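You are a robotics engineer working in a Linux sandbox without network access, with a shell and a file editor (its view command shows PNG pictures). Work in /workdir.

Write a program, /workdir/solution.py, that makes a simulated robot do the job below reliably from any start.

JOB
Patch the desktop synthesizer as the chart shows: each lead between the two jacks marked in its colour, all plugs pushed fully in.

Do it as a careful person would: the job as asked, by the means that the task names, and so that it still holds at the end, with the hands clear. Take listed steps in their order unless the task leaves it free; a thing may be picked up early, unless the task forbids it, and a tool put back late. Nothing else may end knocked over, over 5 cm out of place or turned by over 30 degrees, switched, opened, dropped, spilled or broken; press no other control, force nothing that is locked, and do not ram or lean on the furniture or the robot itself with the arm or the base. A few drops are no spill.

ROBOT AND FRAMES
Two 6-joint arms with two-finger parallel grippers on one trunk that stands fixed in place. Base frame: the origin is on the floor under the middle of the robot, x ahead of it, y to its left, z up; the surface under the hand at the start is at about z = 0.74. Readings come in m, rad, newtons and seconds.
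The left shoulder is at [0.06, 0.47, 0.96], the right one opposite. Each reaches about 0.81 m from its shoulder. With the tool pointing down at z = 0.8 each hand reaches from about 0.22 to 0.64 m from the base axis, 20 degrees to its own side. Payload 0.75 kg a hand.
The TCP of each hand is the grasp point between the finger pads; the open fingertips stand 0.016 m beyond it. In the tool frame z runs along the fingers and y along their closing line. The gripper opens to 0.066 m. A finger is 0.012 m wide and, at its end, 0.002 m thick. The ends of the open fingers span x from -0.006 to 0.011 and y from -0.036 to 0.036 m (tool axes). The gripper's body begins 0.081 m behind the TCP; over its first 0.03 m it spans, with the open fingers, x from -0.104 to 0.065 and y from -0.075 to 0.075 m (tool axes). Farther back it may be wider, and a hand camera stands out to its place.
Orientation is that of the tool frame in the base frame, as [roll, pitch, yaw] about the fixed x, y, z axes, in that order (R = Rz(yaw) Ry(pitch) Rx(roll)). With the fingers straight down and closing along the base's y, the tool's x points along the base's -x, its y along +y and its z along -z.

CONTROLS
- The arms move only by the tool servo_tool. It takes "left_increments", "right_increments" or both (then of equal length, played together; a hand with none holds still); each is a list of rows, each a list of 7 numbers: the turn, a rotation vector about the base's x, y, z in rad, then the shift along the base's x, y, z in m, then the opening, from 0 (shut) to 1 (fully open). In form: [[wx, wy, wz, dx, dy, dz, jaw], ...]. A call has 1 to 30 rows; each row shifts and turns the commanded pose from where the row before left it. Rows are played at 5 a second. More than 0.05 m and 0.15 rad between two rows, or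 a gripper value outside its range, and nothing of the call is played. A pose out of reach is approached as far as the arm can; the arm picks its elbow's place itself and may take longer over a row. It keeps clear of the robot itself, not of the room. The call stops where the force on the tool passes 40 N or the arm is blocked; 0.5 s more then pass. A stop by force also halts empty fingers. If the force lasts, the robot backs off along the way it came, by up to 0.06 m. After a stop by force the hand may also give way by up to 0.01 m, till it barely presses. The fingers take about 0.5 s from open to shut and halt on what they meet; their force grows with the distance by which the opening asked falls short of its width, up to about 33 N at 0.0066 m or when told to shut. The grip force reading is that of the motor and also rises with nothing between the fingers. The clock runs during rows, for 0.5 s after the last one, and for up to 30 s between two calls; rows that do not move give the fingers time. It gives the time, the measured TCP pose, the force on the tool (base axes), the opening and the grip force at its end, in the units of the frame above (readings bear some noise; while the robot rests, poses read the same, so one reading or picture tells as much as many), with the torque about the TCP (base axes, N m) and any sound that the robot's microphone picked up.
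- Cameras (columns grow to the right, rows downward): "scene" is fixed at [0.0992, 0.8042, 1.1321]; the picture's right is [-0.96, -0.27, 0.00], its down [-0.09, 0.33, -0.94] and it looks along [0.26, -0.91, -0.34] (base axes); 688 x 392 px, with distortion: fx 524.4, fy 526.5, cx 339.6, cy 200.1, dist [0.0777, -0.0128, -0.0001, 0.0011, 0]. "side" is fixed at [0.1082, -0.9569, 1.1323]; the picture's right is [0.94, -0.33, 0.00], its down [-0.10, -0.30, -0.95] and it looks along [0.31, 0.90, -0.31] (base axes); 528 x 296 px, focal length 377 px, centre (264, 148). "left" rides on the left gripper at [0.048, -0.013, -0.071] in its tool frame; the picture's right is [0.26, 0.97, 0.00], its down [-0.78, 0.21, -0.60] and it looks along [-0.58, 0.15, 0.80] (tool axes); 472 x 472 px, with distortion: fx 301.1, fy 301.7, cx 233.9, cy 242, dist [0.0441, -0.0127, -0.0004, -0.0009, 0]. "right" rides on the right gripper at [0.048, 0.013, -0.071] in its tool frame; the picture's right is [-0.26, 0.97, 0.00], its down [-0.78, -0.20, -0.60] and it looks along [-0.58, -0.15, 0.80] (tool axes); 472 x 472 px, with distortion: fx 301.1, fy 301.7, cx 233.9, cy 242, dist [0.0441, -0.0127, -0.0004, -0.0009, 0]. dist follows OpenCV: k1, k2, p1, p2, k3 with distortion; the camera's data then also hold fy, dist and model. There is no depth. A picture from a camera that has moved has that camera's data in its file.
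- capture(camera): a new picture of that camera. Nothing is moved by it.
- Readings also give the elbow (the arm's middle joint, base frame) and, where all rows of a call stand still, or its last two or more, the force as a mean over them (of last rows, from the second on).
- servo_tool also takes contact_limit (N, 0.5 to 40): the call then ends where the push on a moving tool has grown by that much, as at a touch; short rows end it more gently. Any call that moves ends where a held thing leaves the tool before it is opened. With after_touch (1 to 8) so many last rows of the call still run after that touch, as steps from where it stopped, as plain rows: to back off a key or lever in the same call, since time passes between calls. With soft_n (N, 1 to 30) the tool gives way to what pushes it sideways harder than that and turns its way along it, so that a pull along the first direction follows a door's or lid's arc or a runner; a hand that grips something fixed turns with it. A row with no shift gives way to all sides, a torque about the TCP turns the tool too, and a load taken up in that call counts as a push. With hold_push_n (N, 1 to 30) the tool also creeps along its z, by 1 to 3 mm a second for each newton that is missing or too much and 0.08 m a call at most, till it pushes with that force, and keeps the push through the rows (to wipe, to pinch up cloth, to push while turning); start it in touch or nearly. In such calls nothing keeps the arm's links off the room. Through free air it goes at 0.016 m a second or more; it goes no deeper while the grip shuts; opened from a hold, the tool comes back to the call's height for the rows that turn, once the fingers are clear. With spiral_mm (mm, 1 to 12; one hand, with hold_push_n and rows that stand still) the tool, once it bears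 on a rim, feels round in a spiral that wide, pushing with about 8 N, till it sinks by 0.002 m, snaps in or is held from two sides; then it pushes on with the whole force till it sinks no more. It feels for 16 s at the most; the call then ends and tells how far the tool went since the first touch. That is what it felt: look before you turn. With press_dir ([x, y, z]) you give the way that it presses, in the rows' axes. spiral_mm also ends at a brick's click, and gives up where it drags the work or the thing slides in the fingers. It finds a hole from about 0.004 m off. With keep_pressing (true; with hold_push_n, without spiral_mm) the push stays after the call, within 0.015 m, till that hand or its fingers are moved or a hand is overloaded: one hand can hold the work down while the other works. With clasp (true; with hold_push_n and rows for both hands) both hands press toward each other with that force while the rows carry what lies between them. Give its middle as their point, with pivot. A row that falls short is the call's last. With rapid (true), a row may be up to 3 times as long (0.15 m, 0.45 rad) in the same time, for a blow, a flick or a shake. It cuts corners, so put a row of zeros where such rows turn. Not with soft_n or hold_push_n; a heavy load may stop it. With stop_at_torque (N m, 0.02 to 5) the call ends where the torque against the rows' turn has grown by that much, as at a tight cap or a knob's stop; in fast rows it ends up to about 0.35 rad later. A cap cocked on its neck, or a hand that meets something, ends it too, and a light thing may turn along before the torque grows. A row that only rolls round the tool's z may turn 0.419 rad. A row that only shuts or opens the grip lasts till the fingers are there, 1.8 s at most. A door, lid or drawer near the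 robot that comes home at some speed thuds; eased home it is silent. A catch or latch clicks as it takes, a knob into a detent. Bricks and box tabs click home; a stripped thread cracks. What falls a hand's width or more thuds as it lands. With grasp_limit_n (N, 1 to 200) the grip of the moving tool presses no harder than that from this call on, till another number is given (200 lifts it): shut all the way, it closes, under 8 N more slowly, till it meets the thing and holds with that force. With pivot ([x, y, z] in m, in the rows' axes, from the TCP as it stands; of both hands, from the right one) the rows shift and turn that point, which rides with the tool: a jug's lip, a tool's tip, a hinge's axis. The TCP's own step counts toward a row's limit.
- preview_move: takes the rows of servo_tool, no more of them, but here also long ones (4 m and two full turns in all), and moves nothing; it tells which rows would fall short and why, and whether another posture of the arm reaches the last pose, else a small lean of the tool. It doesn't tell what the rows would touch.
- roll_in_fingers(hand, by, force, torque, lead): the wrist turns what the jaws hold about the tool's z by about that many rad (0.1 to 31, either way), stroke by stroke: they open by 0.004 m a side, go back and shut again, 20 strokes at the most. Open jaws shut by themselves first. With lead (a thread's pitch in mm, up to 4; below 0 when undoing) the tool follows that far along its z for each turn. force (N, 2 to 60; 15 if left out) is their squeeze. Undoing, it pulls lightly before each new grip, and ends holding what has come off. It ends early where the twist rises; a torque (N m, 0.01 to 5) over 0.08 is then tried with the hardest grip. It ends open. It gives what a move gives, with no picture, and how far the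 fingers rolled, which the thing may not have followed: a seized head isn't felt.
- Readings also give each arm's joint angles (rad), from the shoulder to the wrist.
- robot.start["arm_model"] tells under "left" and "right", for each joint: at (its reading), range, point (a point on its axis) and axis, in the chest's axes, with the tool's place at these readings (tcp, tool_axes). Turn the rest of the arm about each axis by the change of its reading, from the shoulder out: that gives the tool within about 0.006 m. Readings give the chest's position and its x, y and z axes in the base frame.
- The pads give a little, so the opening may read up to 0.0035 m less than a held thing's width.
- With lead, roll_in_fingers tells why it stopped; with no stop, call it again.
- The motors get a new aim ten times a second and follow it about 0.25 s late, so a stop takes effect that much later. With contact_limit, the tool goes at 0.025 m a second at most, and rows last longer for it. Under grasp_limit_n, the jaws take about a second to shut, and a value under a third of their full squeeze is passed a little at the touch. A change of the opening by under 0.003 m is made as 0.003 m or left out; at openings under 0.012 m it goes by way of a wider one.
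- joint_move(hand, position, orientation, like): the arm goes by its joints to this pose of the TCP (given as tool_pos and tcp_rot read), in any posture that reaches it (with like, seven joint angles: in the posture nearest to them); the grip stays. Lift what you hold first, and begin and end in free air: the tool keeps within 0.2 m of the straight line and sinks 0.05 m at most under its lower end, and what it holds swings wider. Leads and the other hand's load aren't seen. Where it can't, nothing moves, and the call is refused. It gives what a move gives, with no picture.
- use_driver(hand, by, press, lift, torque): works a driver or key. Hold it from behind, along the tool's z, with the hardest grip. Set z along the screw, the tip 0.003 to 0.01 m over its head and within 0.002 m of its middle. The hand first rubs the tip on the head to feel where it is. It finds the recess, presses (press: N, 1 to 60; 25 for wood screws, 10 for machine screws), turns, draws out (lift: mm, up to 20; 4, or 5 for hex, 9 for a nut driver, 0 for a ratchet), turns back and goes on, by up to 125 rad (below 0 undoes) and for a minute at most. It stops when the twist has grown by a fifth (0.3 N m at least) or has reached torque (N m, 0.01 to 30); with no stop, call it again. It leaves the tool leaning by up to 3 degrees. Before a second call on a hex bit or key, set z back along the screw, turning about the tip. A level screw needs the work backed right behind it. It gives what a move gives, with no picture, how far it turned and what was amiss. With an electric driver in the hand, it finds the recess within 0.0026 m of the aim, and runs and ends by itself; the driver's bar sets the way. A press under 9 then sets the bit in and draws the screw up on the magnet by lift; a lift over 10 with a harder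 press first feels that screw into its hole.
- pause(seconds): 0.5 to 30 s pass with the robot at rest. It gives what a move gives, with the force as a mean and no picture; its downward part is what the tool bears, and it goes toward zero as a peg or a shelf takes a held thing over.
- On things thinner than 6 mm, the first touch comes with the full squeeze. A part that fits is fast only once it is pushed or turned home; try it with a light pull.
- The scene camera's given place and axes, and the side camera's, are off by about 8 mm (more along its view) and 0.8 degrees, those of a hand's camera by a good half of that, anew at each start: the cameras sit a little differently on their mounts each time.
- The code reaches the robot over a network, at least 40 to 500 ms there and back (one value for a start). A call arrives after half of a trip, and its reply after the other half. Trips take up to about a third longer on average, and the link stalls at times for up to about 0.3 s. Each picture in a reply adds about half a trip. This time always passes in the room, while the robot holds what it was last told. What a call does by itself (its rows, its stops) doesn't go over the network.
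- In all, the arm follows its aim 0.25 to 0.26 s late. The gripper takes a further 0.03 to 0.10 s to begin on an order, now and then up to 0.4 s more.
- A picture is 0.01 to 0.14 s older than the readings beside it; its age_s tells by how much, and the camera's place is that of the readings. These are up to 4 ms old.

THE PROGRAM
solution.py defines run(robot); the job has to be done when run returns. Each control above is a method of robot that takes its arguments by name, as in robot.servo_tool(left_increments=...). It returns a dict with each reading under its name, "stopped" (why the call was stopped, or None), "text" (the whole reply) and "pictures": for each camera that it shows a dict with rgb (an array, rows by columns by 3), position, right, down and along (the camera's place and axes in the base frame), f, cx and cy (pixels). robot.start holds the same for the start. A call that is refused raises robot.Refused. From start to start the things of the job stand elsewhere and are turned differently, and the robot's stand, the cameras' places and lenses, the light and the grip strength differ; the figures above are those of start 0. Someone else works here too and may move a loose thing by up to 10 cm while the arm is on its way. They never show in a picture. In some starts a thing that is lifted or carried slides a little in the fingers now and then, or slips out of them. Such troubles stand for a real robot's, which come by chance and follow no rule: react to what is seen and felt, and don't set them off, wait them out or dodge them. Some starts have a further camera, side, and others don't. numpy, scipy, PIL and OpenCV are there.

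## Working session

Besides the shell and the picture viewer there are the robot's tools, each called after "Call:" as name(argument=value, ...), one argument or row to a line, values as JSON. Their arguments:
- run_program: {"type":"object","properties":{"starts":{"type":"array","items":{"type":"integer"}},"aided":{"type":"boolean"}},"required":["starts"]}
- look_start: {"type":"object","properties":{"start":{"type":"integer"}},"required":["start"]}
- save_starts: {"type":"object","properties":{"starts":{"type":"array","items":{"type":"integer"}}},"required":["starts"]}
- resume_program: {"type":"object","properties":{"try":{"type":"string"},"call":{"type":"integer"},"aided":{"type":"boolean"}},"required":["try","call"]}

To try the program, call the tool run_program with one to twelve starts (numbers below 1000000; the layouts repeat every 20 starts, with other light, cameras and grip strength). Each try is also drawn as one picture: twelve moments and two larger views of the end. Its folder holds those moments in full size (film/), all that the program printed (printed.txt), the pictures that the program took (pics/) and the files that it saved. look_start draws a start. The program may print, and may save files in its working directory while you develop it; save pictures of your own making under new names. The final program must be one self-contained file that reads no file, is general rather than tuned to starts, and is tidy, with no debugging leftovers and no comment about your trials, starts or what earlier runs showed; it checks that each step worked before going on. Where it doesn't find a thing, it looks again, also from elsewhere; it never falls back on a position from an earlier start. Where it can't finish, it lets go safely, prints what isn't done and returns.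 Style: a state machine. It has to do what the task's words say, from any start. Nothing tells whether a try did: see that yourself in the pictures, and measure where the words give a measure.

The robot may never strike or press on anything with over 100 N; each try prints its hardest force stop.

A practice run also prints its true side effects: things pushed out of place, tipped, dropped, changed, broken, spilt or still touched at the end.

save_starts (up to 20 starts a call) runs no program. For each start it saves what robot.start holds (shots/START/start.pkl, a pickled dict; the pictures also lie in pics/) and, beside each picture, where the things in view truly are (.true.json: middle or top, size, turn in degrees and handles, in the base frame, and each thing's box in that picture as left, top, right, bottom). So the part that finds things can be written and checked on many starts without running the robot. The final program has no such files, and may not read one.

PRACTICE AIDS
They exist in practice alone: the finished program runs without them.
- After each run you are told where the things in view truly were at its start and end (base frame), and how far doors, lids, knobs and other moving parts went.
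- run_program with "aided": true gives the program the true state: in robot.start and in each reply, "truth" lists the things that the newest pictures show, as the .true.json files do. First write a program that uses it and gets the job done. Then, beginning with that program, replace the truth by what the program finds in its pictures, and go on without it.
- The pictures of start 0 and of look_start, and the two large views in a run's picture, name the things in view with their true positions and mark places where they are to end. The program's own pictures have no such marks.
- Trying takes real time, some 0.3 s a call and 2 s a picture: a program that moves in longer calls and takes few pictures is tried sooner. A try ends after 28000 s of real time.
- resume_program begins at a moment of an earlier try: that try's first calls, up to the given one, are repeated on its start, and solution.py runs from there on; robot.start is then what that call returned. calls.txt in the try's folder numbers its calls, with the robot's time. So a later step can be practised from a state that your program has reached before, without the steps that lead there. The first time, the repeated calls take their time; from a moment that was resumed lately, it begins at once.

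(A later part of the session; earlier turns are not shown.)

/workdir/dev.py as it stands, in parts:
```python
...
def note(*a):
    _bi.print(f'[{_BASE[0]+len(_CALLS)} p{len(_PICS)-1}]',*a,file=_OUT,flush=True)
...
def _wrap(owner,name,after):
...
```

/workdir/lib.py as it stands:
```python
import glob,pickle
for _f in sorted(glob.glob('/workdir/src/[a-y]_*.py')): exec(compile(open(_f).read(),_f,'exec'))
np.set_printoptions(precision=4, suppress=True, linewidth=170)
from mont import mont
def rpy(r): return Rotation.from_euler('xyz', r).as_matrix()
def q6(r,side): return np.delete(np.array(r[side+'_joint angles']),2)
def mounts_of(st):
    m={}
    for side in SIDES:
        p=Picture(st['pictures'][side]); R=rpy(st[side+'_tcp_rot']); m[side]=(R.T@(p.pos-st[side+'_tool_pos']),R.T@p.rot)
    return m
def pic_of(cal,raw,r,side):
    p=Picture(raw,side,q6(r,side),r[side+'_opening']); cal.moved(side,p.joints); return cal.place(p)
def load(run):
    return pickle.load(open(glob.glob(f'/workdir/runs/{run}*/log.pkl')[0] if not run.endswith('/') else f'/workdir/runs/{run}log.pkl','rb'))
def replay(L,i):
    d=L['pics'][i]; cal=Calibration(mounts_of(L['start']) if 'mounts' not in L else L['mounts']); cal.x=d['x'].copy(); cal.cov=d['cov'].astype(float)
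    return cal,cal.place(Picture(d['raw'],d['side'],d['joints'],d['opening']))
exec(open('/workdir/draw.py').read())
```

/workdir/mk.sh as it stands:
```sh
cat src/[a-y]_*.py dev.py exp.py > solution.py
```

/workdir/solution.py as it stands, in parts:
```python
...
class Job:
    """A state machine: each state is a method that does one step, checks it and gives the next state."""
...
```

```bash
cd /workdir; sed -n 331,620p src/p_job.py
```

```text
            raise Trouble(f"the {taker.side} hand did not get round the {self.colour} plug")
        self.take(grip)
        giver.set_jaw(RELEASE_OPENING)
        giver.back_off(1.6 * STAND_OFF)
        if self.measure(own=False, least=30):
            self.swing_seen = swing_of(self.held)
        self.views = []
        giver.back_off(STAND_OFF)
        giver.park()
        return self.next_with_plug()

    # ---- putting it in ----

    def over_jack(self, offset):
        return upright_pose(self.held, self.calibration.jack(self.jack) + offset, self.way.azimuth)

    def tip(self):
        """The place of the held plug's tip, from the jack."""
        return placed(self.held.middle + PIN_TIP * self.held.axis, self.hand.pose()) - self.calibration.jack(self.jack)

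    def measure(self, own=True, least=17):
        """Look at the held plug and find how it sits in the fingers; gives how clearly the other hand sees it, or 0."""
        holder, other = self.pictures = self.look(self.hand), self.look(self.other)
        frame = self.calibration.place(holder).tool_pos, holder.tool_rot
        views = [View(holder, frame)] * own + [View(other, frame, holder)]
        fit = fit_held_plug(views, self.grip, self.swing_seen)
        scores = [view.match(*fit)[0] for view in views]
        if min(scores) < least:
            return 0.0
        if self.views:
            lasting = fit_held_plug(self.views + views, self.grip, self.swing_seen)
            if sum(view.match(*lasting)[0] for view in views) > sum(scores) - (10 if min(scores) > 23 else 18):
                fit, views = lasting, self.views[-4:] + views
        self.views, self.held = views, Plug(self.colour, fit[0][0], fit[1][0])
        return scores[-1]

    def carry(self):
        ways = ways_in(self.hand, self.jack, self.held)
        if not ways:
            return self.offer
        self.way = min(ways, key=self.cost_of)
        self.alone(self.grip.side).travel(self.over_jack(0.022 * UP), pace=0.025)
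        self.check_hold()
        low = self.over_jack(np.zeros(3))
        self.watches = watch_poses(self.other, low, self.hand.aim_for(low), self.jack, self.seated)[:4]
        self.aim, self.snapped = np.zeros(3), False
        return self.watch

    def jacks_in_place(self):
        """Whether the last pictures show jacks where they are expected, as long as enough are free for that."""
        return len(self.seated) > 5 or sum(len(picture.jacks) for picture in self.pictures) >= 2

    def watch(self):
        while self.watches:
            self.other.jaw = FULL_OPENING
            self.other.travel(self.watches.pop(0), pace=0.035)
            self.check_hold()
            if self.measure() > (26 if self.swing_seen is None else 0) and self.jacks_in_place():
                return self.line_up
        if not self.jacks_in_place():
            raise Trouble("the jacks are not where they were")
        if not self.views and self.swing_seen is None:
            raise Trouble(f"the {self.colour} plug could not be seen over its jack")
        return self.line_up

    def cable_in_way(self, heights):
        """Whether a cable was seen over the jack, and is still to be pushed aside."""
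        if self.cable is None and self.visits["sweep"] < len(SWEEPS):
            wary = self.visits["sweep"] > 0 or self.jack in self.proud
            self.cable = cable_at(self.pictures, self.calibration.jack(self.jack), heights, self.colour, wary)
        return self.cable is not None

    def line_up(self):
        ways = ways_in(self.hand, self.jack, self.held)
        kept = [self.cost_of(way) for way in ways if way.azimuth == self.way.azimuth]
        if not kept or kept[0] > min(map(self.cost_of, ways)) + 1.5 or np.linalg.norm(self.tip()[:2]) > 0.03:
            self.hand.rise(0.015)
            return self.carry
        if self.tip()[2] > 3 * HOVER:
            self.hand.settle(self.over_jack(3 * HOVER * UP), 0.01)
        pose = self.over_jack(self.aim + HOVER * UP)
        self.hand.settle(pose, 0.0012)
        self.check_hold()
        if not self.measure() and self.watches:
            return self.watch
        if self.cable_in_way([CABLE_RADIUS, 0.005, 0.008, 0.011]):
            return self.sweep
        steady = np.linalg.norm(self.over_jack(self.aim + HOVER * UP)[0] - pose[0]) < 0.003
        return self.land if steady else self.line_up

    def sweep(self):
        """Push a cable that lies at the jack aside with the pin, passing beside the hole."""
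        hand, way, self.cable = self.hand, self.cable, None
        first, last = SWEEPS[self.visits["sweep"] - 1]
        beside = 0.005 * (-1) ** self.visits["sweep"] * np.cross(UP, way) + 0.0006 * UP
        reaches = [first, *np.linspace(np.sign(last) * SHORTEST_SWEEP, last, 8)]
        start, end, *farther = (self.over_jack(beside + reach * way) for reach in reaches)
        hand.settle(shifted(start, 0.006 * UP), 0.003)
        hand.settle(start, 0.001)
        hand.move([end, *itertools.takewhile(self.has_room, farther)][-1], pace=0.003)
        hand.rise(0.012)
        self.views = []
        return self.line_up

    def has_room(self, pose):
        """Whether the hand can be at a pose low over the panel, with the plug that it holds."""
        hand = placed(np.vstack([BODY_POINTS, finger_points(self.hand.opening)]), pose)
        barrel = placed(self.held.middle + np.outer([-BARREL_HALF, BARREL_HALF], self.held.axis), pose)
        gap = min(room_gap(self.calibration, hand, self.seated), room_gap(self.calibration, barrel, self.seated) - BARREL_RADIUS)
        q = self.hand.posture(pose)
        return q is not None and gap > 0.002 and arms_gap(self.hand.side, q, self.other.joints) > 0

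    def land(self):
        self.push = Push(self.hand, self.over_jack(self.aim), self.held.middle)
        self.push.land()
        self.measure()
        tip = self.tip()
        if min(-tip[2], self.push.depth) > 0.003 and np.linalg.norm(tip[:2]) < 0.004:
            return self.draw_out if self.visits["draw_out"] < 2 and self.cable_in_way([0.003]) else self.press
        if np.linalg.norm(tip[:2]) > 0.001:
            self.aim = np.clip(self.aim - 0.6 * tip * [1, 1, 0], -0.003, 0.003)
        else:
            self.aim = self.aim + rot_z(self.way.azimuth) @ NUDGES[self.visits["land"] % len(NUDGES)]
        self.push.relax()
        self.check_hold()
        if self.visits["land"] % 3:
            return self.land
        self.hand.rise(0.008)
        return self.watch

    def press(self):
        self.snapped = self.push.press(HOME_DEPTH + 0.008, 30)
        home = self.snapped or (self.measure() and min(-self.tip()[2], self.push.depth) > HOME_DEPTH - 0.0018)
        return self.release if home or self.visits["press"] > 4 else self.draw_out

    def draw_out(self):
        """Draw a plug that would not go home straight out of its jack, to begin afresh."""
        self.push = Push(self.hand, self.hand.pose(), self.held.middle)
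        if not self.push.pull(HOME_DEPTH + 0.002, 25):
            return self.press
        self.hand.rise(0.01)
        self.views, self.swing_seen = [], None
        return self.carry

    def release(self):
        hand, self.held = self.hand, None
        self.seated[self.jack] = self.colour
        hand.set_jaw(RELEASE_OPENING)
        hand.back_off(0.025)
        return self.check

    # ---- checking ----

    def check(self):
        """See whether the plug stands in its jack with its barrel down on the ring: from close by, or else from two sides."""
        pictures, ring = [self.look(self.hand), self.look(self.other)], self.calibration.jack(self.jack)
        self.other.park()
        views = [View(self.calibration.place(picture)) for picture in pictures]
        self.plug, scores = standing_plug(views[:1], self.colour, ring)
        if scores[0] < 38:
            self.plug, scores = standing_plug(views, self.colour, ring)
        seen = min(scores) > 22 or (max(scores) > 38 and not self.snapped)
        if gap_under(pictures[0], self.colour, ring):
            self.plug, seen = self.plug._replace(middle=ring + (BARREL_HALF + 0.004) * UP), True
        self.proud.discard(self.jack)
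        if not seen and not self.snapped:
            del self.seated[self.jack]
            self.lying[self.colour].insert(0, Plug(self.colour, ring, heading(0.0)))
            raise Trouble(f"the {self.colour} plug did not stay in its jack")
        if seen and self.plug.middle[2] > PANEL_Z + BARREL_HALF + 0.0025:
            self.proud.add(self.jack)
            if self.visits["check"] < 4:
                return self.take_again
        self.hand.withdraw()
        return self.choose

    def take_again(self):
        """Grip a plug that stands in its jack without being home."""
        hand, grip = self.alone(self.way.side), Grip(self.way.side, ON_BARREL, SWING, 0.0)
        pose = upright_pose(held_with(grip), self.plug.middle - PIN_TIP * UP, self.way.azimuth)
        hand.jaw = RELEASE_OPENING
        hand.move(drawn_back(pose, 0.02), pace=0.008)
        hand.settle(pose, 0.002, -pose[1][:, 2])
        self.take(grip)
        del self.seated[self.jack]
        self.visits = Counter({state: self.visits[state] for state in ("check", "recover", "let_go")})
        return self.draw_out

    def inspect(self):
        """Look all the plugs over from low down: a cable that caught on a finger may have drawn one up or out."""
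        self.inspections += 1
        pictures = [self.look_from(self.alone(side), [0, -INWARD[side] * y, 0.01], azimuth, 0.7, 0.22)
                    for side in SIDES for y, azimuth in INSPECTION_VIEWS]
        views = [aligned_view(picture, self.filled_rings) for picture in pictures]
        rings = np.vstack([find_rings(picture, self.calibration.centre, 0.08, 0.17) for picture in pictures])
        for jack, colour in list(self.seated.items()):
            ring = self.calibration.jack(jack)
            plug, scores = standing_plug(views, colour, ring)
            if plug.middle[2] > PANEL_Z + BARREL_HALF + 0.003 and sum(scores) > 60:
                self.proud.add(jack)
            elif (np.linalg.norm(rings - ring, axis=1) < 0.004).sum() >= 2:
                del self.seated[jack]
        open_jacks = [jack for jack in self.patch if (jack in self.proud or jack not in self.seated) and self.failures[jack] < MOST_FAILURES]
        if not open_jacks or self.inspections >= MOST_INSPECTIONS:
            return self.finish
        self.jack, self.visits = min(open_jacks, key=self.failures.__getitem__), Counter()
        return self.revisit if self.jack in self.seated else self.choose

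    def revisit(self):
        """Bring both hands back to a plug that seems to have come up, for a close look."""
        self.failures[self.jack] += 2
        ways = [way for side in SIDES for way in self.ways_for(self.jack, side)]
        if not ways:
            raise Trouble(f"the {self.colour} plug is out of reach")
        self.way, self.snapped = min(ways, key=self.cost_of), True
        self.grip = Grip(self.way.side, ON_BARREL, SWING, 0.0)
        low = upright_pose(held_with(self.grip), self.calibration.jack(self.jack) - 0.5 * HOME_DEPTH * UP, self.way.azimuth)
        hand = self.alone(self.way.side)
        hand.jaw, self.other.jaw = RELEASE_OPENING, FULL_OPENING
        hand.travel(drawn_back(low, 0.025), pace=0.025)
        for pose in watch_poses(self.other, low, hand.aim_for(low), self.jack, self.seated)[:1]:
            self.other.travel(pose, pace=0.035)
        return self.check

    # ---- ending ----

    def recover(self):
        """Get clear of whatever went wrong, and put down what is held."""
        if not self.patch:
            return self.survey
        if self.visits["recover"] == 1:
            self.failures[self.jack] += 1
        at_jack = self.held is not None and np.linalg.norm(self.tip() + 0.006 * UP) < 0.011
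        if self.held is not None and not self.hand.holds(gripped_width(self.grip)):
            if at_jack:
                return self.release
            self.lying[self.colour].insert(0, Plug(self.colour, self.hand.pose()[0], heading(0.0)))
            self.held = None
        for hand in self.hands.values():
            if not hand.parked:
                hand.setbacks.append(hand.joints)
                if self.held is None or hand is not self.hand:
                    with suppress(*self.troubles):
                        hand.set_jaw(max(hand.jaw, RELEASE_OPENING))
                        hand.back_off(0.03)
        return self.find_panel if self.held is None else self.draw_out if at_jack and self.tip()[2] < -0.001 else self.lay

    def find_panel(self):
        """See that the synthesizer stands where it is thought to; a look that shows it elsewhere corrects that."""
        for (x, y), side in itertools.product(PANEL_OFFSETS[:5], SIDES):
            with suppress(*self.troubles):
                picture = self.look_from(self.alone(side), [x, -INWARD[side] * y, 0], 0.26, 0.45, 0.27)
                plugs = home_scores(aligned_view(picture, self.filled_rings), self.filled_rings) > 25
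                if 2 * len(picture.jacks) + plugs.sum() >= 6:
                    return self.choose
        print("Trouble: the synthesizer could not be found again")
        return self.finish

    def let_go(self):
        """Nothing else has helped: lower what is held as far as there is room, and open the fingers."""
        self.emergencies += 1
        if self.held is not None:
            with suppress(*self.troubles):
                pose = self.hand.pose()
                self.hand.move(shifted(pose, -room_below(self.calibration, pose, self.seated) * UP), pace=0.01)
        self.held = None
        for hand in self.hands.values():
            hand.set_jaw(PICK_OPENING)
            if not hand.parked:
                with suppress(*self.troubles):
                    hand.withdraw()
        return self.find_panel if self.patch and self.emergencies < MOST_EMERGENCIES else self.finish

    def finish(self):
        for hand in self.hands.values():
            hand.park()
        return None

    def report(self):
        if not self.patch:
            print("Not done: no lead is patched, as the panel or the chart could not be made out.")
        for (column, row), colour in self.patch.items():
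            if (column, row) not in self.seated:
                print(f"Not done: no {colour} plug is in the jack of column {column + 1}, row {row + 1}.")
            elif (column, row) in self.proud:
                print(f"Not done: the {colour} plug in column {column + 1}, row {row + 1} is not fully in.")


def run(robot):
    Job(robot).run()
```

```bash
cd /workdir; cat src/f_plugs.py
```

```text
# --------------------------------------------------------------------------
# Seeing the plugs
# --------------------------------------------------------------------------

HUES = {"red": (3, 8), "orange": (24, 8), "yellow": (51, 13), "green": (131, 30), "blue": (218, 30)}  # middle and range
COLOURS = [*HUES, "white"]

Plug = namedtuple("Plug", "colour middle axis")
# A plug along its axis, from the barrel's middle toward the pin.
BARREL_RADIUS, BARREL_HALF = 0.006, 0.0112
PIN_RADIUS, PIN_TIP = 0.00175, 0.0257
CABLE_RADIUS = 0.002
LYING_Z = MAT_Z + BARREL_RADIUS
HOME_DEPTH = PIN_TIP - BARREL_HALF  # of the pin's tip under the panel


def colour_share(picture, colour):
    """How much each pixel looks like a lead of this colour, from 0 to 1."""
    smooth = picture.smooth
    high, low = smooth.max(axis=2), smooth.min(axis=2)
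    saturation = (high - low) / (high + 10)
    if colour == "white":
        ground = cv2.medianBlur(np.uint8(low), 91) + 5.0
        return np.clip((low / ground - 1.3) / 0.4, 0, 1) * np.clip((0.42 - saturation) / 0.12, 0, 1)
    hue = cv2.cvtColor(smooth, cv2.COLOR_RGB2HSV)[..., 0]
    middle, span = HUES[colour]
    beyond, warm = np.abs((hue - middle + 180) % 360 - 180) - span, middle < 90
    match = np.clip(1 - beyond / (5 if warm else 20), 0, 1)
    return match * np.clip((saturation - (0.38 if warm else 0.2)) / 0.25, 0, 1)


def plug_pattern(step):
    """Points round a lying plug, x toward its pin, weighted by whether they should have its colour."""
    grid = plane_grid(np.zeros(3), 0.024, 0.011, step).reshape(-1, 3)
    x, y = grid[:, 0], np.abs(grid[:, 1])
    barrel = (np.abs(x) < BARREL_HALF) & (y < BARREL_RADIUS)
    sleeve = (x <= -BARREL_HALF) & (y < 0.003)
    flank = ((y > BARREL_RADIUS + 0.001) & (x < BARREL_HALF)) | ((x < -0.014) & (y > 0.005))
    front = (x > BARREL_HALF + 0.001) & (x < 0.02) & (y < BARREL_RADIUS)
    weights = sum(weight * part / part.sum() for weight, part in ((0.75, barrel), (0.25, sleeve), (-0.6, flank), (-0.4, front)))
    return grid[weights != 0], weights[weights != 0]


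def find_lying_plugs(picture, colour, centre, half, z=LYING_Z):
    """Plugs of a colour that lie at a height near a place: (score, middle, axis), the clearest first."""
    step = 0.001
    points = plane_grid(np.array([centre[0], centre[1], z]), half, half, step)
    flat, seen = picture.flattened(colour_share(picture, colour) * ~finger_mask(picture), points)
    flat = flat * seen
    thick = cv2.distanceTransform((flat > 0.5).astype(np.uint8), cv2.DIST_L2, 3)
    count, _, stats, middles = cv2.connectedComponentsWithStats((thick > 4).astype(np.uint8))
    pattern, weights = plug_pattern(0.0015)
    found = []
    for label in range(1, count):
        if stats[label, cv2.CC_STAT_AREA] > 500:
            continue
        best = (0.0, middles[label][::-1], 0.0)
        for angles, reach, stride in ((np.arange(0, 6.28, 0.2), 6, 3), (np.arange(-0.15, 0.16, 0.05), 2, 1)):
            shifts = best[1] + np.mgrid[-reach:reach + 1:stride, -reach:reach + 1:stride].reshape(2, -1).T
            for angle in best[2] + angles:
                where = shifts[:, None] + (pattern @ rot_z(angle).T)[:, :2] / step
                scores = map_coordinates(flat, where.transpose(2, 0, 1), order=1) @ weights
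                if scores.max() > best[0]:
                    best = (scores.max(), shifts[scores.argmax()], angle)
        if best[0] > 0.5:
            found.append((best[0], points[0, 0] + step * np.append(best[1], 0), heading(best[2])))
    return sorted(found, key=lambda plug: -plug[0])


# Where a plug's outline is sampled: along the flanks of sleeve, barrel and pin, and round the barrel's rims.
FLANK_LEVELS = np.concatenate([np.linspace(-0.0215, -0.015, 5), np.linspace(-0.0095, 0.0095, 12), np.linspace(0.016, 0.023, 5)])
FLANK_RADII = np.concatenate([np.linspace(0.0028, 0.0036, 5), np.full(12, BARREL_RADIUS - 0.0001), np.full(5, PIN_RADIUS)])
RIM_ANGLES = np.concatenate([np.linspace(0.5, 1.15, 4), np.pi - np.linspace(0.5, 1.15, 4)])


def plug_outline(middles, axes, eye):
    """For each of many poses of a plug: points on its outline, and the way the outline runs there."""
    middles, axes = middles[:, None], axes[:, None]
    height = ((eye - middles) * axes).sum(axis=2, keepdims=True)
    toward = unit(eye - middles - height * axes)
    side = np.cross(axes, toward)
    points = [middles + FLANK_LEVELS[:, None] * axes + sign * FLANK_RADII[:, None] * side for sign in (1, -1)]
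    runs = [np.broadcast_to(axes, flank.shape) for flank in points]
    cos, sin = np.cos(RIM_ANGLES)[:, None], np.sin(RIM_ANGLES)[:, None]
    for level in (BARREL_HALF, -BARREL_HALF):
        bulge = toward * np.sign((level - height) * level)
        points.append(middles + level * axes + BARREL_RADIUS * (cos * side + sin * bulge))
        runs.append(cos * bulge - sin * side)
    return np.concatenate(points, axis=1), np.concatenate(runs, axis=1)


def edge_field(picture, holder=None):
    """The edges of a picture, bright or dark alike, as complex numbers with twice their direction.

    The hand's own fingers are left out, and the nearer finger of the hand that took the picture holder.
    """
    slope = cv2.Sobel(picture.smooth, -1, 1, 0, scale=1 / 8) + 1j * cv2.Sobel(picture.smooth, -1, 0, 1, scale=1 / 8)
    field = (slope * slope).sum(axis=2) / (cv2.GaussianBlur((np.abs(slope) ** 2).sum(axis=2), (0, 0), 1.5) + 1.6 ** 2)
    hidden = np.uint8(finger_mask(picture))
    if holder is not None:
        points = finger_points(holder.opening)
        nearer = points[points[:, 1] * ((picture.pos - holder.tool_pos) @ holder.tool_rot)[1] > 0]
        outline = cv2.convexHull(np.int32(np.round(picture.pixels(placed(nearer, (holder.tool_pos, holder.tool_rot))))))
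        cv2.polylines(cv2.fillConvexPoly(hidden, outline, 1), [outline], True, 1, 2)
    return field * (hidden == 0)


class View:
    """A picture to match plugs against, whose poses are given in some frame."""

    def __init__(self, picture, frame=(np.zeros(3), np.eye(3)), holder=None):
        self.picture, self.frame, self.edges = picture, frame, edge_field(picture, holder)

    def match(self, middles, axes):
        """About how many points of each pose's outline lie on an edge that runs their way."""
        points, runs = plug_outline(placed(middles, self.frame), axes @ self.frame[1].T, self.picture.pos)
        pixels = self.picture.pixels(points)
        along = unit(self.picture.pixels(points + 1e-4 * runs) - pixels + 1e-9)
        edges = map_coordinates(self.edges, [pixels[..., 1], pixels[..., 0]], order=1)
        return -(edges * (along[..., 0] - 1j * along[..., 1]) ** 2).real.sum(axis=1)


def climb(merit, trials, scatter):
    """The parameters of the greatest merit, sought round the best of these trials."""
    random = np.random.default_rng(0)
    for shrink in 0.6 ** np.arange(7):
        best = trials[np.argsort(-merit(trials))[:25]]
        spread = np.cov(best.T) + np.diag((shrink * np.array(scatter)) ** 2)
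        trials = np.vstack([best, random.multivariate_normal(best[0], spread, 200)])
    return trials[[merit(trials).argmax()]]


def grid_of(*ranges):
    return np.array(list(itertools.product(*ranges)), float)


def fit_held_plug(views, grip, swing_seen=None):
    """Middle and axis, in tool axes, of the plug that was taken with a grip; the views are in the tool's frame."""
    meant = np.array([grip.swing, grip.at, 0.0, 0.0])
    swivel = 0.5 if grip.at > BARREL_HALF else 0.2      # its cable turns a plug that is held by the pin more easily

    def poses(x):
        swing, at, deeper, across = x.T[..., None]
        axes = np.sin(swing) * [1, 0, 0] + np.cos(swing) * [0, 0, 1]
        return PAD - at * axes + deeper * np.cross([0, 1, 0], axes) + across * [0, 1, 0], axes

    def merit(x):
        unusual = (((x - meant) / [swivel, 0.005, 0.003, 0.0005]) ** 2).sum(axis=1)
        if swing_seen is not None:
            unusual += np.minimum(((x[:, 0] - swing_seen) / 0.015) ** 2, 16)
        return sum(view.match(*poses(x)) for view in views) - 0.5 * unusual

    trials = meant + grid_of(swivel * np.linspace(-2.4, 2.4, round(80 * swivel) + 1), np.arange(-0.0088, 0.0089, 0.0008),
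                             np.arange(-0.006, 0.0061, 0.001), [0])
    return poses(climb(merit, trials, (0.02, 0.0003, 0.0003, 0.0003)))


def fit_lying_plug(views, middle, axis):
    """Middle and axis of a free plug that the first view shows about here, pointing either way.

    With a second view, its height and slope are found too; with one, they are kept.
    """
    sight = unit(middle - views[0].picture.pos)
    across = unit(np.cross(sight, axis))
    moves = np.array([np.cross(across, sight), across, sight / -sight[2]])

    def poses(x):
        yaw, dip = x.T[3:, :, None]
        return middle + x[:, :3] @ moves, unit(np.cos(dip) * (np.cos(yaw) * axis + np.sin(yaw) * across) + np.sin(dip) * sight)

    def merit_in(chosen):
        def merit(x):
            middles, axes = poses(x)
            aloft = np.minimum(((middles[:, 2] - LYING_Z) / 0.003) ** 2, 8)
            sloping = np.minimum((axes[:, 2] / 0.04) ** 2, 10) + (axes[:, 2] / 0.3) ** 2
            return sum(view.match(middles, axes) for view in chosen) - 0.5 * (aloft + sloping)
        return merit

    turns = np.concatenate([np.linspace(-0.12, 0.12, 5) + way for way in (0, np.pi)])
    trials = grid_of(np.arange(-0.004, 0.0041, 0.0008), np.arange(-0.0024, 0.0025, 0.0006), [0], turns, [0])
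    best = climb(merit_in(views[:1]), trials, (0.0004, 0.0003, 0, 0.02, 0))
    if len(views) > 1:
        drops = middle[2] - np.arange(MAT_Z - 0.006, PANEL_Z + 0.045, 0.0015)
        trials = best + grid_of((-0.001, 0, 0.001), [0], drops, [0], np.arange(-0.9, 0.91, 0.1))
        best = climb(merit_in(views), trials, (0.0004, 0.0003, 0.001, 0.02, 0.05))
    return poses(best)


def standing_plug(views, colour, ring):
    """The plug that stands in a jack, home or not, and how clearly each view shows it."""

    def poses(x):
        return ring + x, np.broadcast_to(-UP, x.shape)

    def merit(x):
        return sum(view.match(*poses(x)) for view in views) - 0.5 * ((x[:, :2] / 0.0005) ** 2).sum(axis=1)

    aside = (-0.0006, 0, 0.0006)
    fit = poses(climb(merit, grid_of(aside, aside, np.arange(BARREL_HALF - 0.001, PIN_TIP, 0.0005)), (0.0002,) * 3))
    return Plug(colour, fit[0][0], -UP), [view.match(*fit)[0] for view in views]


def gap_under(picture, colour, ring):
    """Whether a close picture shows the bare ring or pin under the coloured barrel of a plug that stands in a jack."""
    azimuth = np.arctan2(*(picture.pos - ring)[1::-1])
    face = ring + BARREL_RADIUS * np.array([heading(azimuth + angle) for angle in np.linspace(-0.9, 0.9, 9)])
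    low, high = (picture.pixels(face + np.outer(heights, UP)[:, None]) for heights in ((0.002, 0.0025, 0.003), (0.006, 0.007, 0.008)))
    shares = {hue: colour_share(picture, hue) for hue in HUES}
    bare = picture.sample(sum(shares.values()), low).mean() < 0.25
    return bare and colour in shares and picture.sample(shares[colour], high).mean() > 0.7


def aligned_view(picture, rings):
    """A view whose camera is turned a little, so that it fits best with plugs that are home in these jacks."""
    view, rot, angles = View(picture), picture.rot, np.linspace(-0.016, 0.016, 13)

    def merit(change):
        picture.rot = rot @ turn(change)
        return home_scores(view, rings).sum() - 0.5 * (change @ change) / 0.003 ** 2

    merit(max(grid_of(angles, angles, [0]), key=merit))
    return view


def home_scores(view, rings):
    """How clearly a view shows a plug that is home in each of these jacks."""
    middles = np.reshape(rings, (-1, 3)) + BARREL_HALF * UP
    return view.match(middles, np.broadcast_to(-UP, middles.shape)) if len(middles) else np.zeros(0)


def cable_at(pictures, ring, heights, held, wary):
    """The way to push a cable that two pictures show at one of these heights over a jack; None if there is none.

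    One that has the colour of the held plug, or is white like the jack's ring, can be told apart only where it lies flat.
    A wary look goes by the first picture alone where some lead hides the place in the second.
    """
    circle = np.array([heading(angle) for angle in np.linspace(0, 2 * np.pi, 48, endpoint=False)])
    shares = {colour: [colour_share(picture, colour) for picture in pictures] for colour in COLOURS}
    distinct = [colour for colour in HUES if colour != held]
    if wary:
        any_lead = np.max([shares[colour][1] for colour in HUES], axis=0)
        shares.update({colour: [shares[colour][0], any_lead] for colour in distinct})
    for height in heights:
        for colour in distinct if height > CABLE_RADIUS else COLOURS:
            radii, level = ((0.0082,), 0.0007) if colour == "white" else ((0.004, 0.006, 0.0078), height)
            offsets = np.vstack([radius * circle for radius in radii])
            points = ring + offsets + level * UP
            seen = [picture.sample(share, picture.pixels(points)) for picture, share in zip(pictures, shares[colour])]
            covered = offsets[np.min(seen, axis=0) > 0.5, :2]
            if len(covered) >= 4 * len(radii):
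                across = np.linalg.eigh(np.cov(covered.T))[1][:, 0]
                return np.append(across if across @ covered.mean(axis=0) > 0 else -across, 0.0)
    return None
```

```bash
cd /workdir; cat > exp.py <<'E'
RESUME=('030_start63',94)
_old_ciw=Job.cable_in_way
def _ciw(self, heights):
    return self.visits['check']>0 and _old_ciw(self,heights)
Job.cable_in_way=_ciw
_wrap(None,'gap_under',lambda r,*a: note('  gap',r))
def HALT(job,name): return name=='choose' and (3,1) in job.seated
E
sh mk.sh; python -c "import ast;ast.parse(open('solution.py').read())"; cat out.sh
```

```text
sed 's/np.float64//g; s/array//g; s/\[ */[/g; s/  */ /g' runs/$1/out.txt | grep -v 'stops so far' | grep -E "${2:-.}" | cut -c1-${3:-330}
```

Call:
resume_program(
  try="030_start63",
  call=349,
  aided=true,
)

```text
start 63: the program ran to its end; ended at 650 s after 41 calls; force stops 0; side effects: none; picture: runs/036_start63/film.png
truly, at the start (base frame, m): green patch lead middle [0.411, 0.374, 0.751]; green patch plug middle [0.28, 0.391, 0.755], turned -90.0 degrees; green patch plug middle [0.28, 0.356, 0.755], turned -90.0 degrees; red patch lead middle [0.411, 0.304, 0.751]; red patch plug middle [0.28, 0.321, 0.755], turned -90.0 degrees; red patch plug middle [0.28, 0.286, 0.755], turned -90.0 degrees; white patch lead middle [0.411, 0.234, 0.751]; white patch plug middle [0.28, 0.251, 0.755], turned -90.0 degrees; white patch plug middle [0.281, 0.216, 0.755], turned -90.0 degrees; yellow patch lead middle [0.413, -0.186, 0.751]; yellow patch plug middle [0.282, -0.169, 0.755], turned -90.0 degrees; yellow patch plug middle [0.282, -0.204, 0.755], turned -90.0 degrees; orange patch lead middle [0.413, -0.256, 0.751]; orange patch plug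 middle [0.282, -0.239, 0.755], turned -90.0 degrees; orange patch plug middle [0.282, -0.274, 0.755], turned -90.0 degrees; blue patch lead middle [0.413, -0.326, 0.751]
truly, at the end (base frame, m): green patch lead middle [0.483, 0.03, 0.842]; green patch plug middle [0.399, -0.002, 0.801], turned -149.0 degrees; green patch plug middle [0.399, 0.05, 0.801], turned -87.0 degrees; red patch lead middle [0.472, 0.105, 0.818]; red patch plug middle [0.399, 0.102, 0.801], turned 64.0 degrees; red patch plug middle [0.398, 0.154, 0.801], turned -101.0 degrees; white patch lead middle [0.411, 0.234, 0.751]; white patch plug middle [0.28, 0.251, 0.755], turned -90.0 degrees; white patch plug middle [0.28, 0.217, 0.755], turned -90.0 degrees; yellow patch lead middle [0.392, 0.025, 0.823]; yellow patch plug middle [0.356, 0.154, 0.801], turned -158.0 degrees; yellow patch plug middle [0.399, -0.054, 0.801], turned -89.0 degrees; orange patch lead middle [0.414, -0.256, 0.751]; orange patch plug middle [0.282, -0.239, 0.755], turned -90.0 degrees; orange patch plug middle [0.285, -0.285, 0.755], turned -86.0 degrees; blue patch lead middle [0.427, 0.021, 0.821]
```

```bash
cd /workdir; sh out.sh 036_start63 . 260
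```

```text
[349 p-1] #0 watch az-0.2
[352 p1] meas 1+2- [[42, 40]] 2 tip [-1.6 3.6 13.6] tilt [-5. 1.4] held 54.1 [-3.1 -1.3 0.1] T6/5
[352 p1] #1 line_up az-0.2
[353 p1] settle [3.4 -1.4 2.2]
[354 p1] settle [-0.3 0.3 0.2]
[356 p3] meas 0-1- [[36, 37], [36, 35]] 4 tip [-0.1 0.4 3.1] tilt [0.3 0.4] held 53.5 [-3.1 -1.3 0.1] T2/1
[356 p3] #2 land 
[362 p5] meas 0-1- [[33, 44], [33, 41]] 6 tip [-0.2 -2.1 1.2] tilt [1.3 -0.4] held 52.5 [-3.2 -1.6 0.1] T2/1
[363 p5] push -1.3/2(-1.5,-1.8) -1.3/4(-1.2,-1.9) -1.2/5(-1.2,-1.9) -1.2/6(-1.1,-1.8)
[363 p5] #3 land 
[369 p7] meas 0-1- [[29, 41], [30, 37]] 6 tip [-1. -0.1 1.4] tilt [-1.7 -0.5] held 54.4 [-3. -1.3 0.1] T3/2
[370 p7] push -1.3/2(-0.2,-0.8) -1.2/4(0.1,-1.1) -1.2/5(-0.0,-1.1) -1.2/6(0.0,-1.0)
[370 p7] #4 land 
[379 p9] meas 0-1- [[23, 40], [21, 41]] 6 tip [1.8 0. -6.1] tilt [0.2 -0.7] held 54.2 [-3.1 -1.5 0.1] T1/1
[379 p9] push 0.4/1(0.2,-0.7) 0.6/3(0.5,-0.8) 1.1/4(0.5,-0.7) 2.3/4(0.6,-0.8) 3.0/5(0.4,-1.0) 5.0/6(0.5,-0.5) 6.1/6(0.5,-0.8)
[379 p9] #5 press 
[383 p9] TEXT ['heard: snap']
[384 p9] push 7.2/8(0.4,-0.6) 8.0/10(0.2,-0.8) 9.3/11(0.1,-0.8) 12.8/11(0.2,-1.0)!
[384 p9] #6 release 
[386 p9] #7 check 
[389 p11] standing (3, 1) 1.1 [42] T[0.399, -0.002, 0.801] 1
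[389 p11] gap False
[390 p11] HALT
[390 p11] END 8 t 649.5 real 177
```

```bash
cd /workdir; cat > exp.py <<'E'
RESUME=('030_start63',94)
_old_ciw=Job.cable_in_way
def _ciw(self, heights):
    return self.visits['check']>0 and _old_ciw(self,heights)
Job.cable_in_way=_ciw
_old_gap=gap_under
def gap_under(*a):
    r=_old_gap(*a); note('  gap',r)
    return r or _JOB[0].visits['check']==1
def HALT(job,name): return name=='choose' and (3,1) in job.seated
E
sh mk.sh
```

```text
(no output)
```

Call:
resume_program(
  try="030_start63",
  call=349,
  aided=true,
)

```text
start 63: the program ran to its end; ended at 839 s after 146 calls; force stops 0; side effects: none; picture: runs/037_start63/film.png
truly, at the start (base frame, m): green patch lead middle [0.411, 0.374, 0.751]; green patch plug middle [0.28, 0.391, 0.755], turned -90.0 degrees; green patch plug middle [0.28, 0.356, 0.755], turned -90.0 degrees; red patch lead middle [0.411, 0.304, 0.751]; red patch plug middle [0.28, 0.321, 0.755], turned -90.0 degrees; red patch plug middle [0.28, 0.286, 0.755], turned -90.0 degrees; white patch lead middle [0.411, 0.234, 0.751]; white patch plug middle [0.28, 0.251, 0.755], turned -90.0 degrees; white patch plug middle [0.281, 0.216, 0.755], turned -90.0 degrees; yellow patch lead middle [0.413, -0.186, 0.751]; yellow patch plug middle [0.282, -0.169, 0.755], turned -90.0 degrees; yellow patch plug middle [0.282, -0.204, 0.755], turned -90.0 degrees; orange patch lead middle [0.413, -0.256, 0.751]; orange patch plug middle [0.282, -0.239, 0.755], turned -90.0 degrees; orange patch plug middle [0.282, -0.274, 0.755], turned -90.0 degrees; blue patch lead middle [0.413, -0.326, 0.751]
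truly, at the end (base frame, m): green patch lead middle [0.482, 0.03, 0.834]; green patch plug middle [0.399, -0.002, 0.801], turned -153.0 degrees; green patch plug middle [0.399, 0.05, 0.801], turned -89.0 degrees; red patch lead middle [0.471, 0.102, 0.82]; red patch plug middle [0.399, 0.102, 0.801], turned 66.0 degrees; red patch plug middle [0.398, 0.154, 0.801], turned -102.0 degrees; white patch lead middle [0.411, 0.234, 0.751]; white patch plug middle [0.28, 0.251, 0.755], turned -90.0 degrees; white patch plug middle [0.28, 0.217, 0.755], turned -90.0 degrees; yellow patch lead middle [0.39, 0.017, 0.82]; yellow patch plug middle [0.356, 0.154, 0.801], turned -159.0 degrees; yellow patch plug middle [0.399, -0.054, 0.801], turned -90.0 degrees; orange patch lead middle [0.414, -0.256, 0.751]; orange patch plug middle [0.282, -0.238, 0.755], turned -90.0 degrees; orange patch plug middle [0.285, -0.285, 0.755], turned -86.0 degrees; blue patch lead middle [0.429, 0.014, 0.818]
```

```bash
cd /workdir; sh out.sh 037_start63 . 260
```

```text
[349 p-1] #0 watch az-0.2
[352 p1] meas 1+2- [[42, 40]] 2 tip [-1.3 3.6 13.5] tilt [-4.7 1.4] held 53.8 [-3.1 -1.4 0.1] T6/5
[352 p1] #1 line_up az-0.2
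[353 p1] settle [2.6 -1.2 1.1]
[354 p1] settle [-0.5 0.8 0.8]
[356 p3] meas 0-1- [[39, 35], [36, 36]] 4 tip [-0.4 0.6 3.9] tilt [0.4 0.1] held 53.6 [-3.1 -1.4 0.1] T1/0
[356 p3] #2 land 
[362 p5] meas 0-1- [[33, 42], [33, 41]] 6 tip [0. -1.9 1.3] tilt [-0.2 -0.4] held 54.1 [-3. -1.3 0.1] T2/0
[363 p5] push -1.4/2(-0.1,-1.6) -1.3/4(0.1,-1.7) -1.2/5(0.1,-1.7) -1.2/6(0.1,-1.7)
[363 p5] #3 land 
[371 p7] meas 0-1- [[28, 42], [28, 39]] 6 tip [2. 0.2 -5.7] tilt [0.2 -0.3] held 53.8 [-3.1 -1.4 0.1] T2/0
[371 p7] push -0.3/2(0.9,-0.6) 0.2/3(1.8,-0.4) 1.0/4(1.8,-0.4) 1.6/5(1.5,-0.6) 2.7/6(1.5,-0.6) 5.6/5(1.8,-0.8)
[371 p7] #4 press 
[375 p7] TEXT ['heard: snap']
[376 p7] push 7.0/7(1.8,-0.7) 8.0/8(1.6,-0.8) 8.3/10(1.5,-0.8) 12.4/10(1.4,-0.8)!
[376 p7] #5 release 
[378 p7] #6 check 
[381 p9] standing (3, 1) 0.1 [40] T[0.399, -0.002, 0.801] 1
[381 p9] gap False
[381 p9] #7 take_again 
[384 p9] settle [-0.8 -1. 1.9] [-0.4 1.1 -0.4]
[385 p9] shut left 0.0109 [-4.9 8.1 4.9]
[385 p9] #8 draw_out 
[391 p9] TEXT ['heard: pop']
[393 p9] push -0.1/-3(-0.1,-0.0) -0.2/-5(-0.0,0.2) -0.3/-8(-0.0,0.0) -1.2/-10(-0.1,-0.2) -3.3/-12(-0.2,-0.2) -22.2/-4(3.3,-3.3)
[393 p9] #9 carry 
[394 p9] #10 watch az-0.2
[397 p11] meas 1+2- [[45, 36]] 2 tip [-1.4 -0.3 20.4] tilt [-4.3 -0.1] held 53.7 [-6.7 -1.5 0. ] T3/4
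[397 p11] #11 line_up az-0.2
[398 p11] settle [0.9 -0.8 1.9]
[399 p11] settle [-0.3 0.9 -0.3]
[401 p13] meas 0-1- [[40, 38], [40, 36]] 4 tip [0.1 0.6 2.6] tilt [0.6 -0.2] held 53.2 [-6.9 -1.7 0. ] T1/1
[401 p13] cable [1. 0.07 0. ]
[401 p13] #12 sweep 
[402 p13] settle [1.4 0. 0.7]
[403 p13] settle [-0.4 -0.4 0.8]
[405 p13] #13 line_up az-0.2
[408 p13] settle [-1.2 -2.7 3.9] [0.6 1.6 -0. ] [-0.4 0.5 -0.1]
[410 p15] meas 1+1- [[40, 39]] 2 tip [0.2 0.3 2.4] tilt [-0.4 -0.2] held 53.7 [-7.4 -2.7 0.2] T4/0
[410 p15] cable [0.96 0.3 0. ]
[410 p15] #14 sweep 
[411 p15] settle [-0.8 0.8 -0. ]
[414 p15] settle [0.4 -1.6 0.7] [-0.1 1.2 0.6] [-0.4 0.5 0.6]
[416 p15] #15 line_up az-0.2
[419 p15] settle [-1.2 -1.5 4.7] [1.7 1.1 -1.9] [0.4 0.2 -0. ]
[421 p17] meas 1+2- [[45, 37]] 2 tip [0.8 0.4 2.6] tilt [0.4 -0.2] held 53.2 [-7.4 -2.9 0.1] T4/0
[421 p17] cable [0.71 0.71 0. ]
[421 p17] #16 sweep 
[422 p17] settle [-1.3 0.6 -0.8]
[425 p17] settle [1.1 1.1 1. ] [-1.7 -1.7 0.2] [-1.4 -1. 0.2]
[427 p17] #17 line_up az-0.2
[428 p17] #18 carry 
[430 p17] #19 watch az-0.2
[433 p19] meas 1+3+ [[51, 29]] 2 tip [-1.6 3.4 20. ] tilt [-0.2 0. ] held 53.0 [-7.4 -2.7 0.1] T5/0
[433 p19] #20 line_up az-0.2
[434 p19] settle [0.9 -2.4 2.6]
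[436 p19] settle [-0. 1.2 -0.1] [0.1 0.3 0.8]
[438 p21] meas 1+1- [[42, 35], [42, 34]] 4 tip [-2.7 0.2 4.3] tilt [-4. -0.] held 57.0 [-7. -2.2 0. ] T4/4
[438 p21] cable [-0.22 0.98 0. ]
[438 p21] #21 sweep 
[439 p21] settle [-0.9 -0.2 0.4]
[442 p21] settle [0.2 -0.3 1.2] [0.3 -0.2 1.1] [-0.6 -1.3 1. ]
[444 p21] #22 line_up az-0.2
[445 p21] #23 carry 
[447 p21] #24 watch az-0.2
[450 p23] meas 1+3+ [[44, 33]] 2 tip [-0.5 -0.2 20.4] tilt [0.1 0.5] held 56.8 [-7.5 -2. 0.1] T1/1
[450 p23] #25 line_up az-0.2
[451 p23] settle [0.9 0.1 1.7]
[453 p23] settle [0.6 -1. -0.8] [-0.5 -0.1 0.4]
[455 p25] meas 1+1- [[41, 36], [41, 36]] 4 tip [-0.8 -0.2 3.8] tilt [-0.4 0.1] held 57.4 [-6.9 -2. 0.1] T1/0
[455 p25] cable [-0.39 0.92 0. ]
[455 p25] #26 sweep 
[456 p25] settle [0.3 0.6 1.7]
[459 p25] settle [-0.9 -0.8 0.5] [-1.1 -0.3 0.6] [-0.2 0.2 0.5]
[461 p25] #27 line_up az-0.2
[462 p25] #28 carry 
[464 p25] #29 watch az-0.2
[467 p27] meas 1+3+ [[39, 35]] 2 tip [-3.9 -3. 25.6] tilt [-6.7 -0.5] held 64.5 [-6.3 -2.5 0. ] T8/7
[467 p27] #30 line_up az-0.2
[468 p27] settle [1.5 -0.4 3.2]
[471 p27] settle [-1.5 0. -0.7] [-0.8 -1.6 -0.5] [0.4 0.5 1.2]
[473 p29] meas 1+1- [[39, 38], [40, 35]] 4 tip [0.1 0.8 4.1] tilt [-0.3 0.1] held 64.6 [-6.3 -2.5 0. ] T1/0
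[473 p29] #31 land 
[480 p31] meas 0-1- [[37, 13]] 4 tip [2. 0.1 -5.5] tilt [0.1 -0.3] held 64.6 [-6.3 -2.5 0. ] T2/0
[480 p31] push 1.2/1(1.4,0.5) 1.4/2(1.7,0.3) 1.7/3(1.8,0.3) 2.5/4(1.8,0.1) 5.6/4(1.9,0.3)
[480 p31] #32 press 
[488 p31] TEXT ['heard: snap']
[489 p31] push 6.4/6(1.8,0.1) 6.9/7(1.9,0.0) 7.7/9(1.9,-0.2) 8.1/11(1.8,-0.2) 8.4/13(2.1,-0.0) 8.6/15(2.1,-0.1) 8.9/17(2.0,-0.2) 13.4/17(1.2,-0.2)!
[489 p31] #33 release 
[491 p31] #34 check 
[494 p33] standing (3, 1) 1.0 [42] T[0.399, -0.002, 0.801] 1
[494 p33] gap False
[495 p33] HALT
[495 p33] END 8 t 839.1 real 658
```

```bash
cd /workdir; cat show.py | head -20; python show.py 037_start63/ 4 0.8 12 14 16 20 13 15 17 21 24 25 28 29; ls v
```

```text
from lib import *
import sys
L=load(sys.argv[1]); I=[int(a) for a in sys.argv[4:]]
ims=[]
for i in I:
    im=np.ascontiguousarray(L['pics'][i]['raw']['rgb'][:,:,::-1]).astype(np.uint8); cv2.putText(im,f"{i} {L['pics'][i]['tag']}",(5,im.shape[0]-8),0,.7,(255,0,255),2); ims.append(im)
mont(ims,'v/a.png',int(sys.argv[2]),float(sys.argv[3]))
a.png
b.png
cal_017_start11.pkl
cal_017_start2.pkl
lin.pkl
m_020_start0.png
m_020_start13.png
pairs.pkl
res.pkl
rows.pkl
t52_020_start1.pkl
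t52_020_start3.pkl
```

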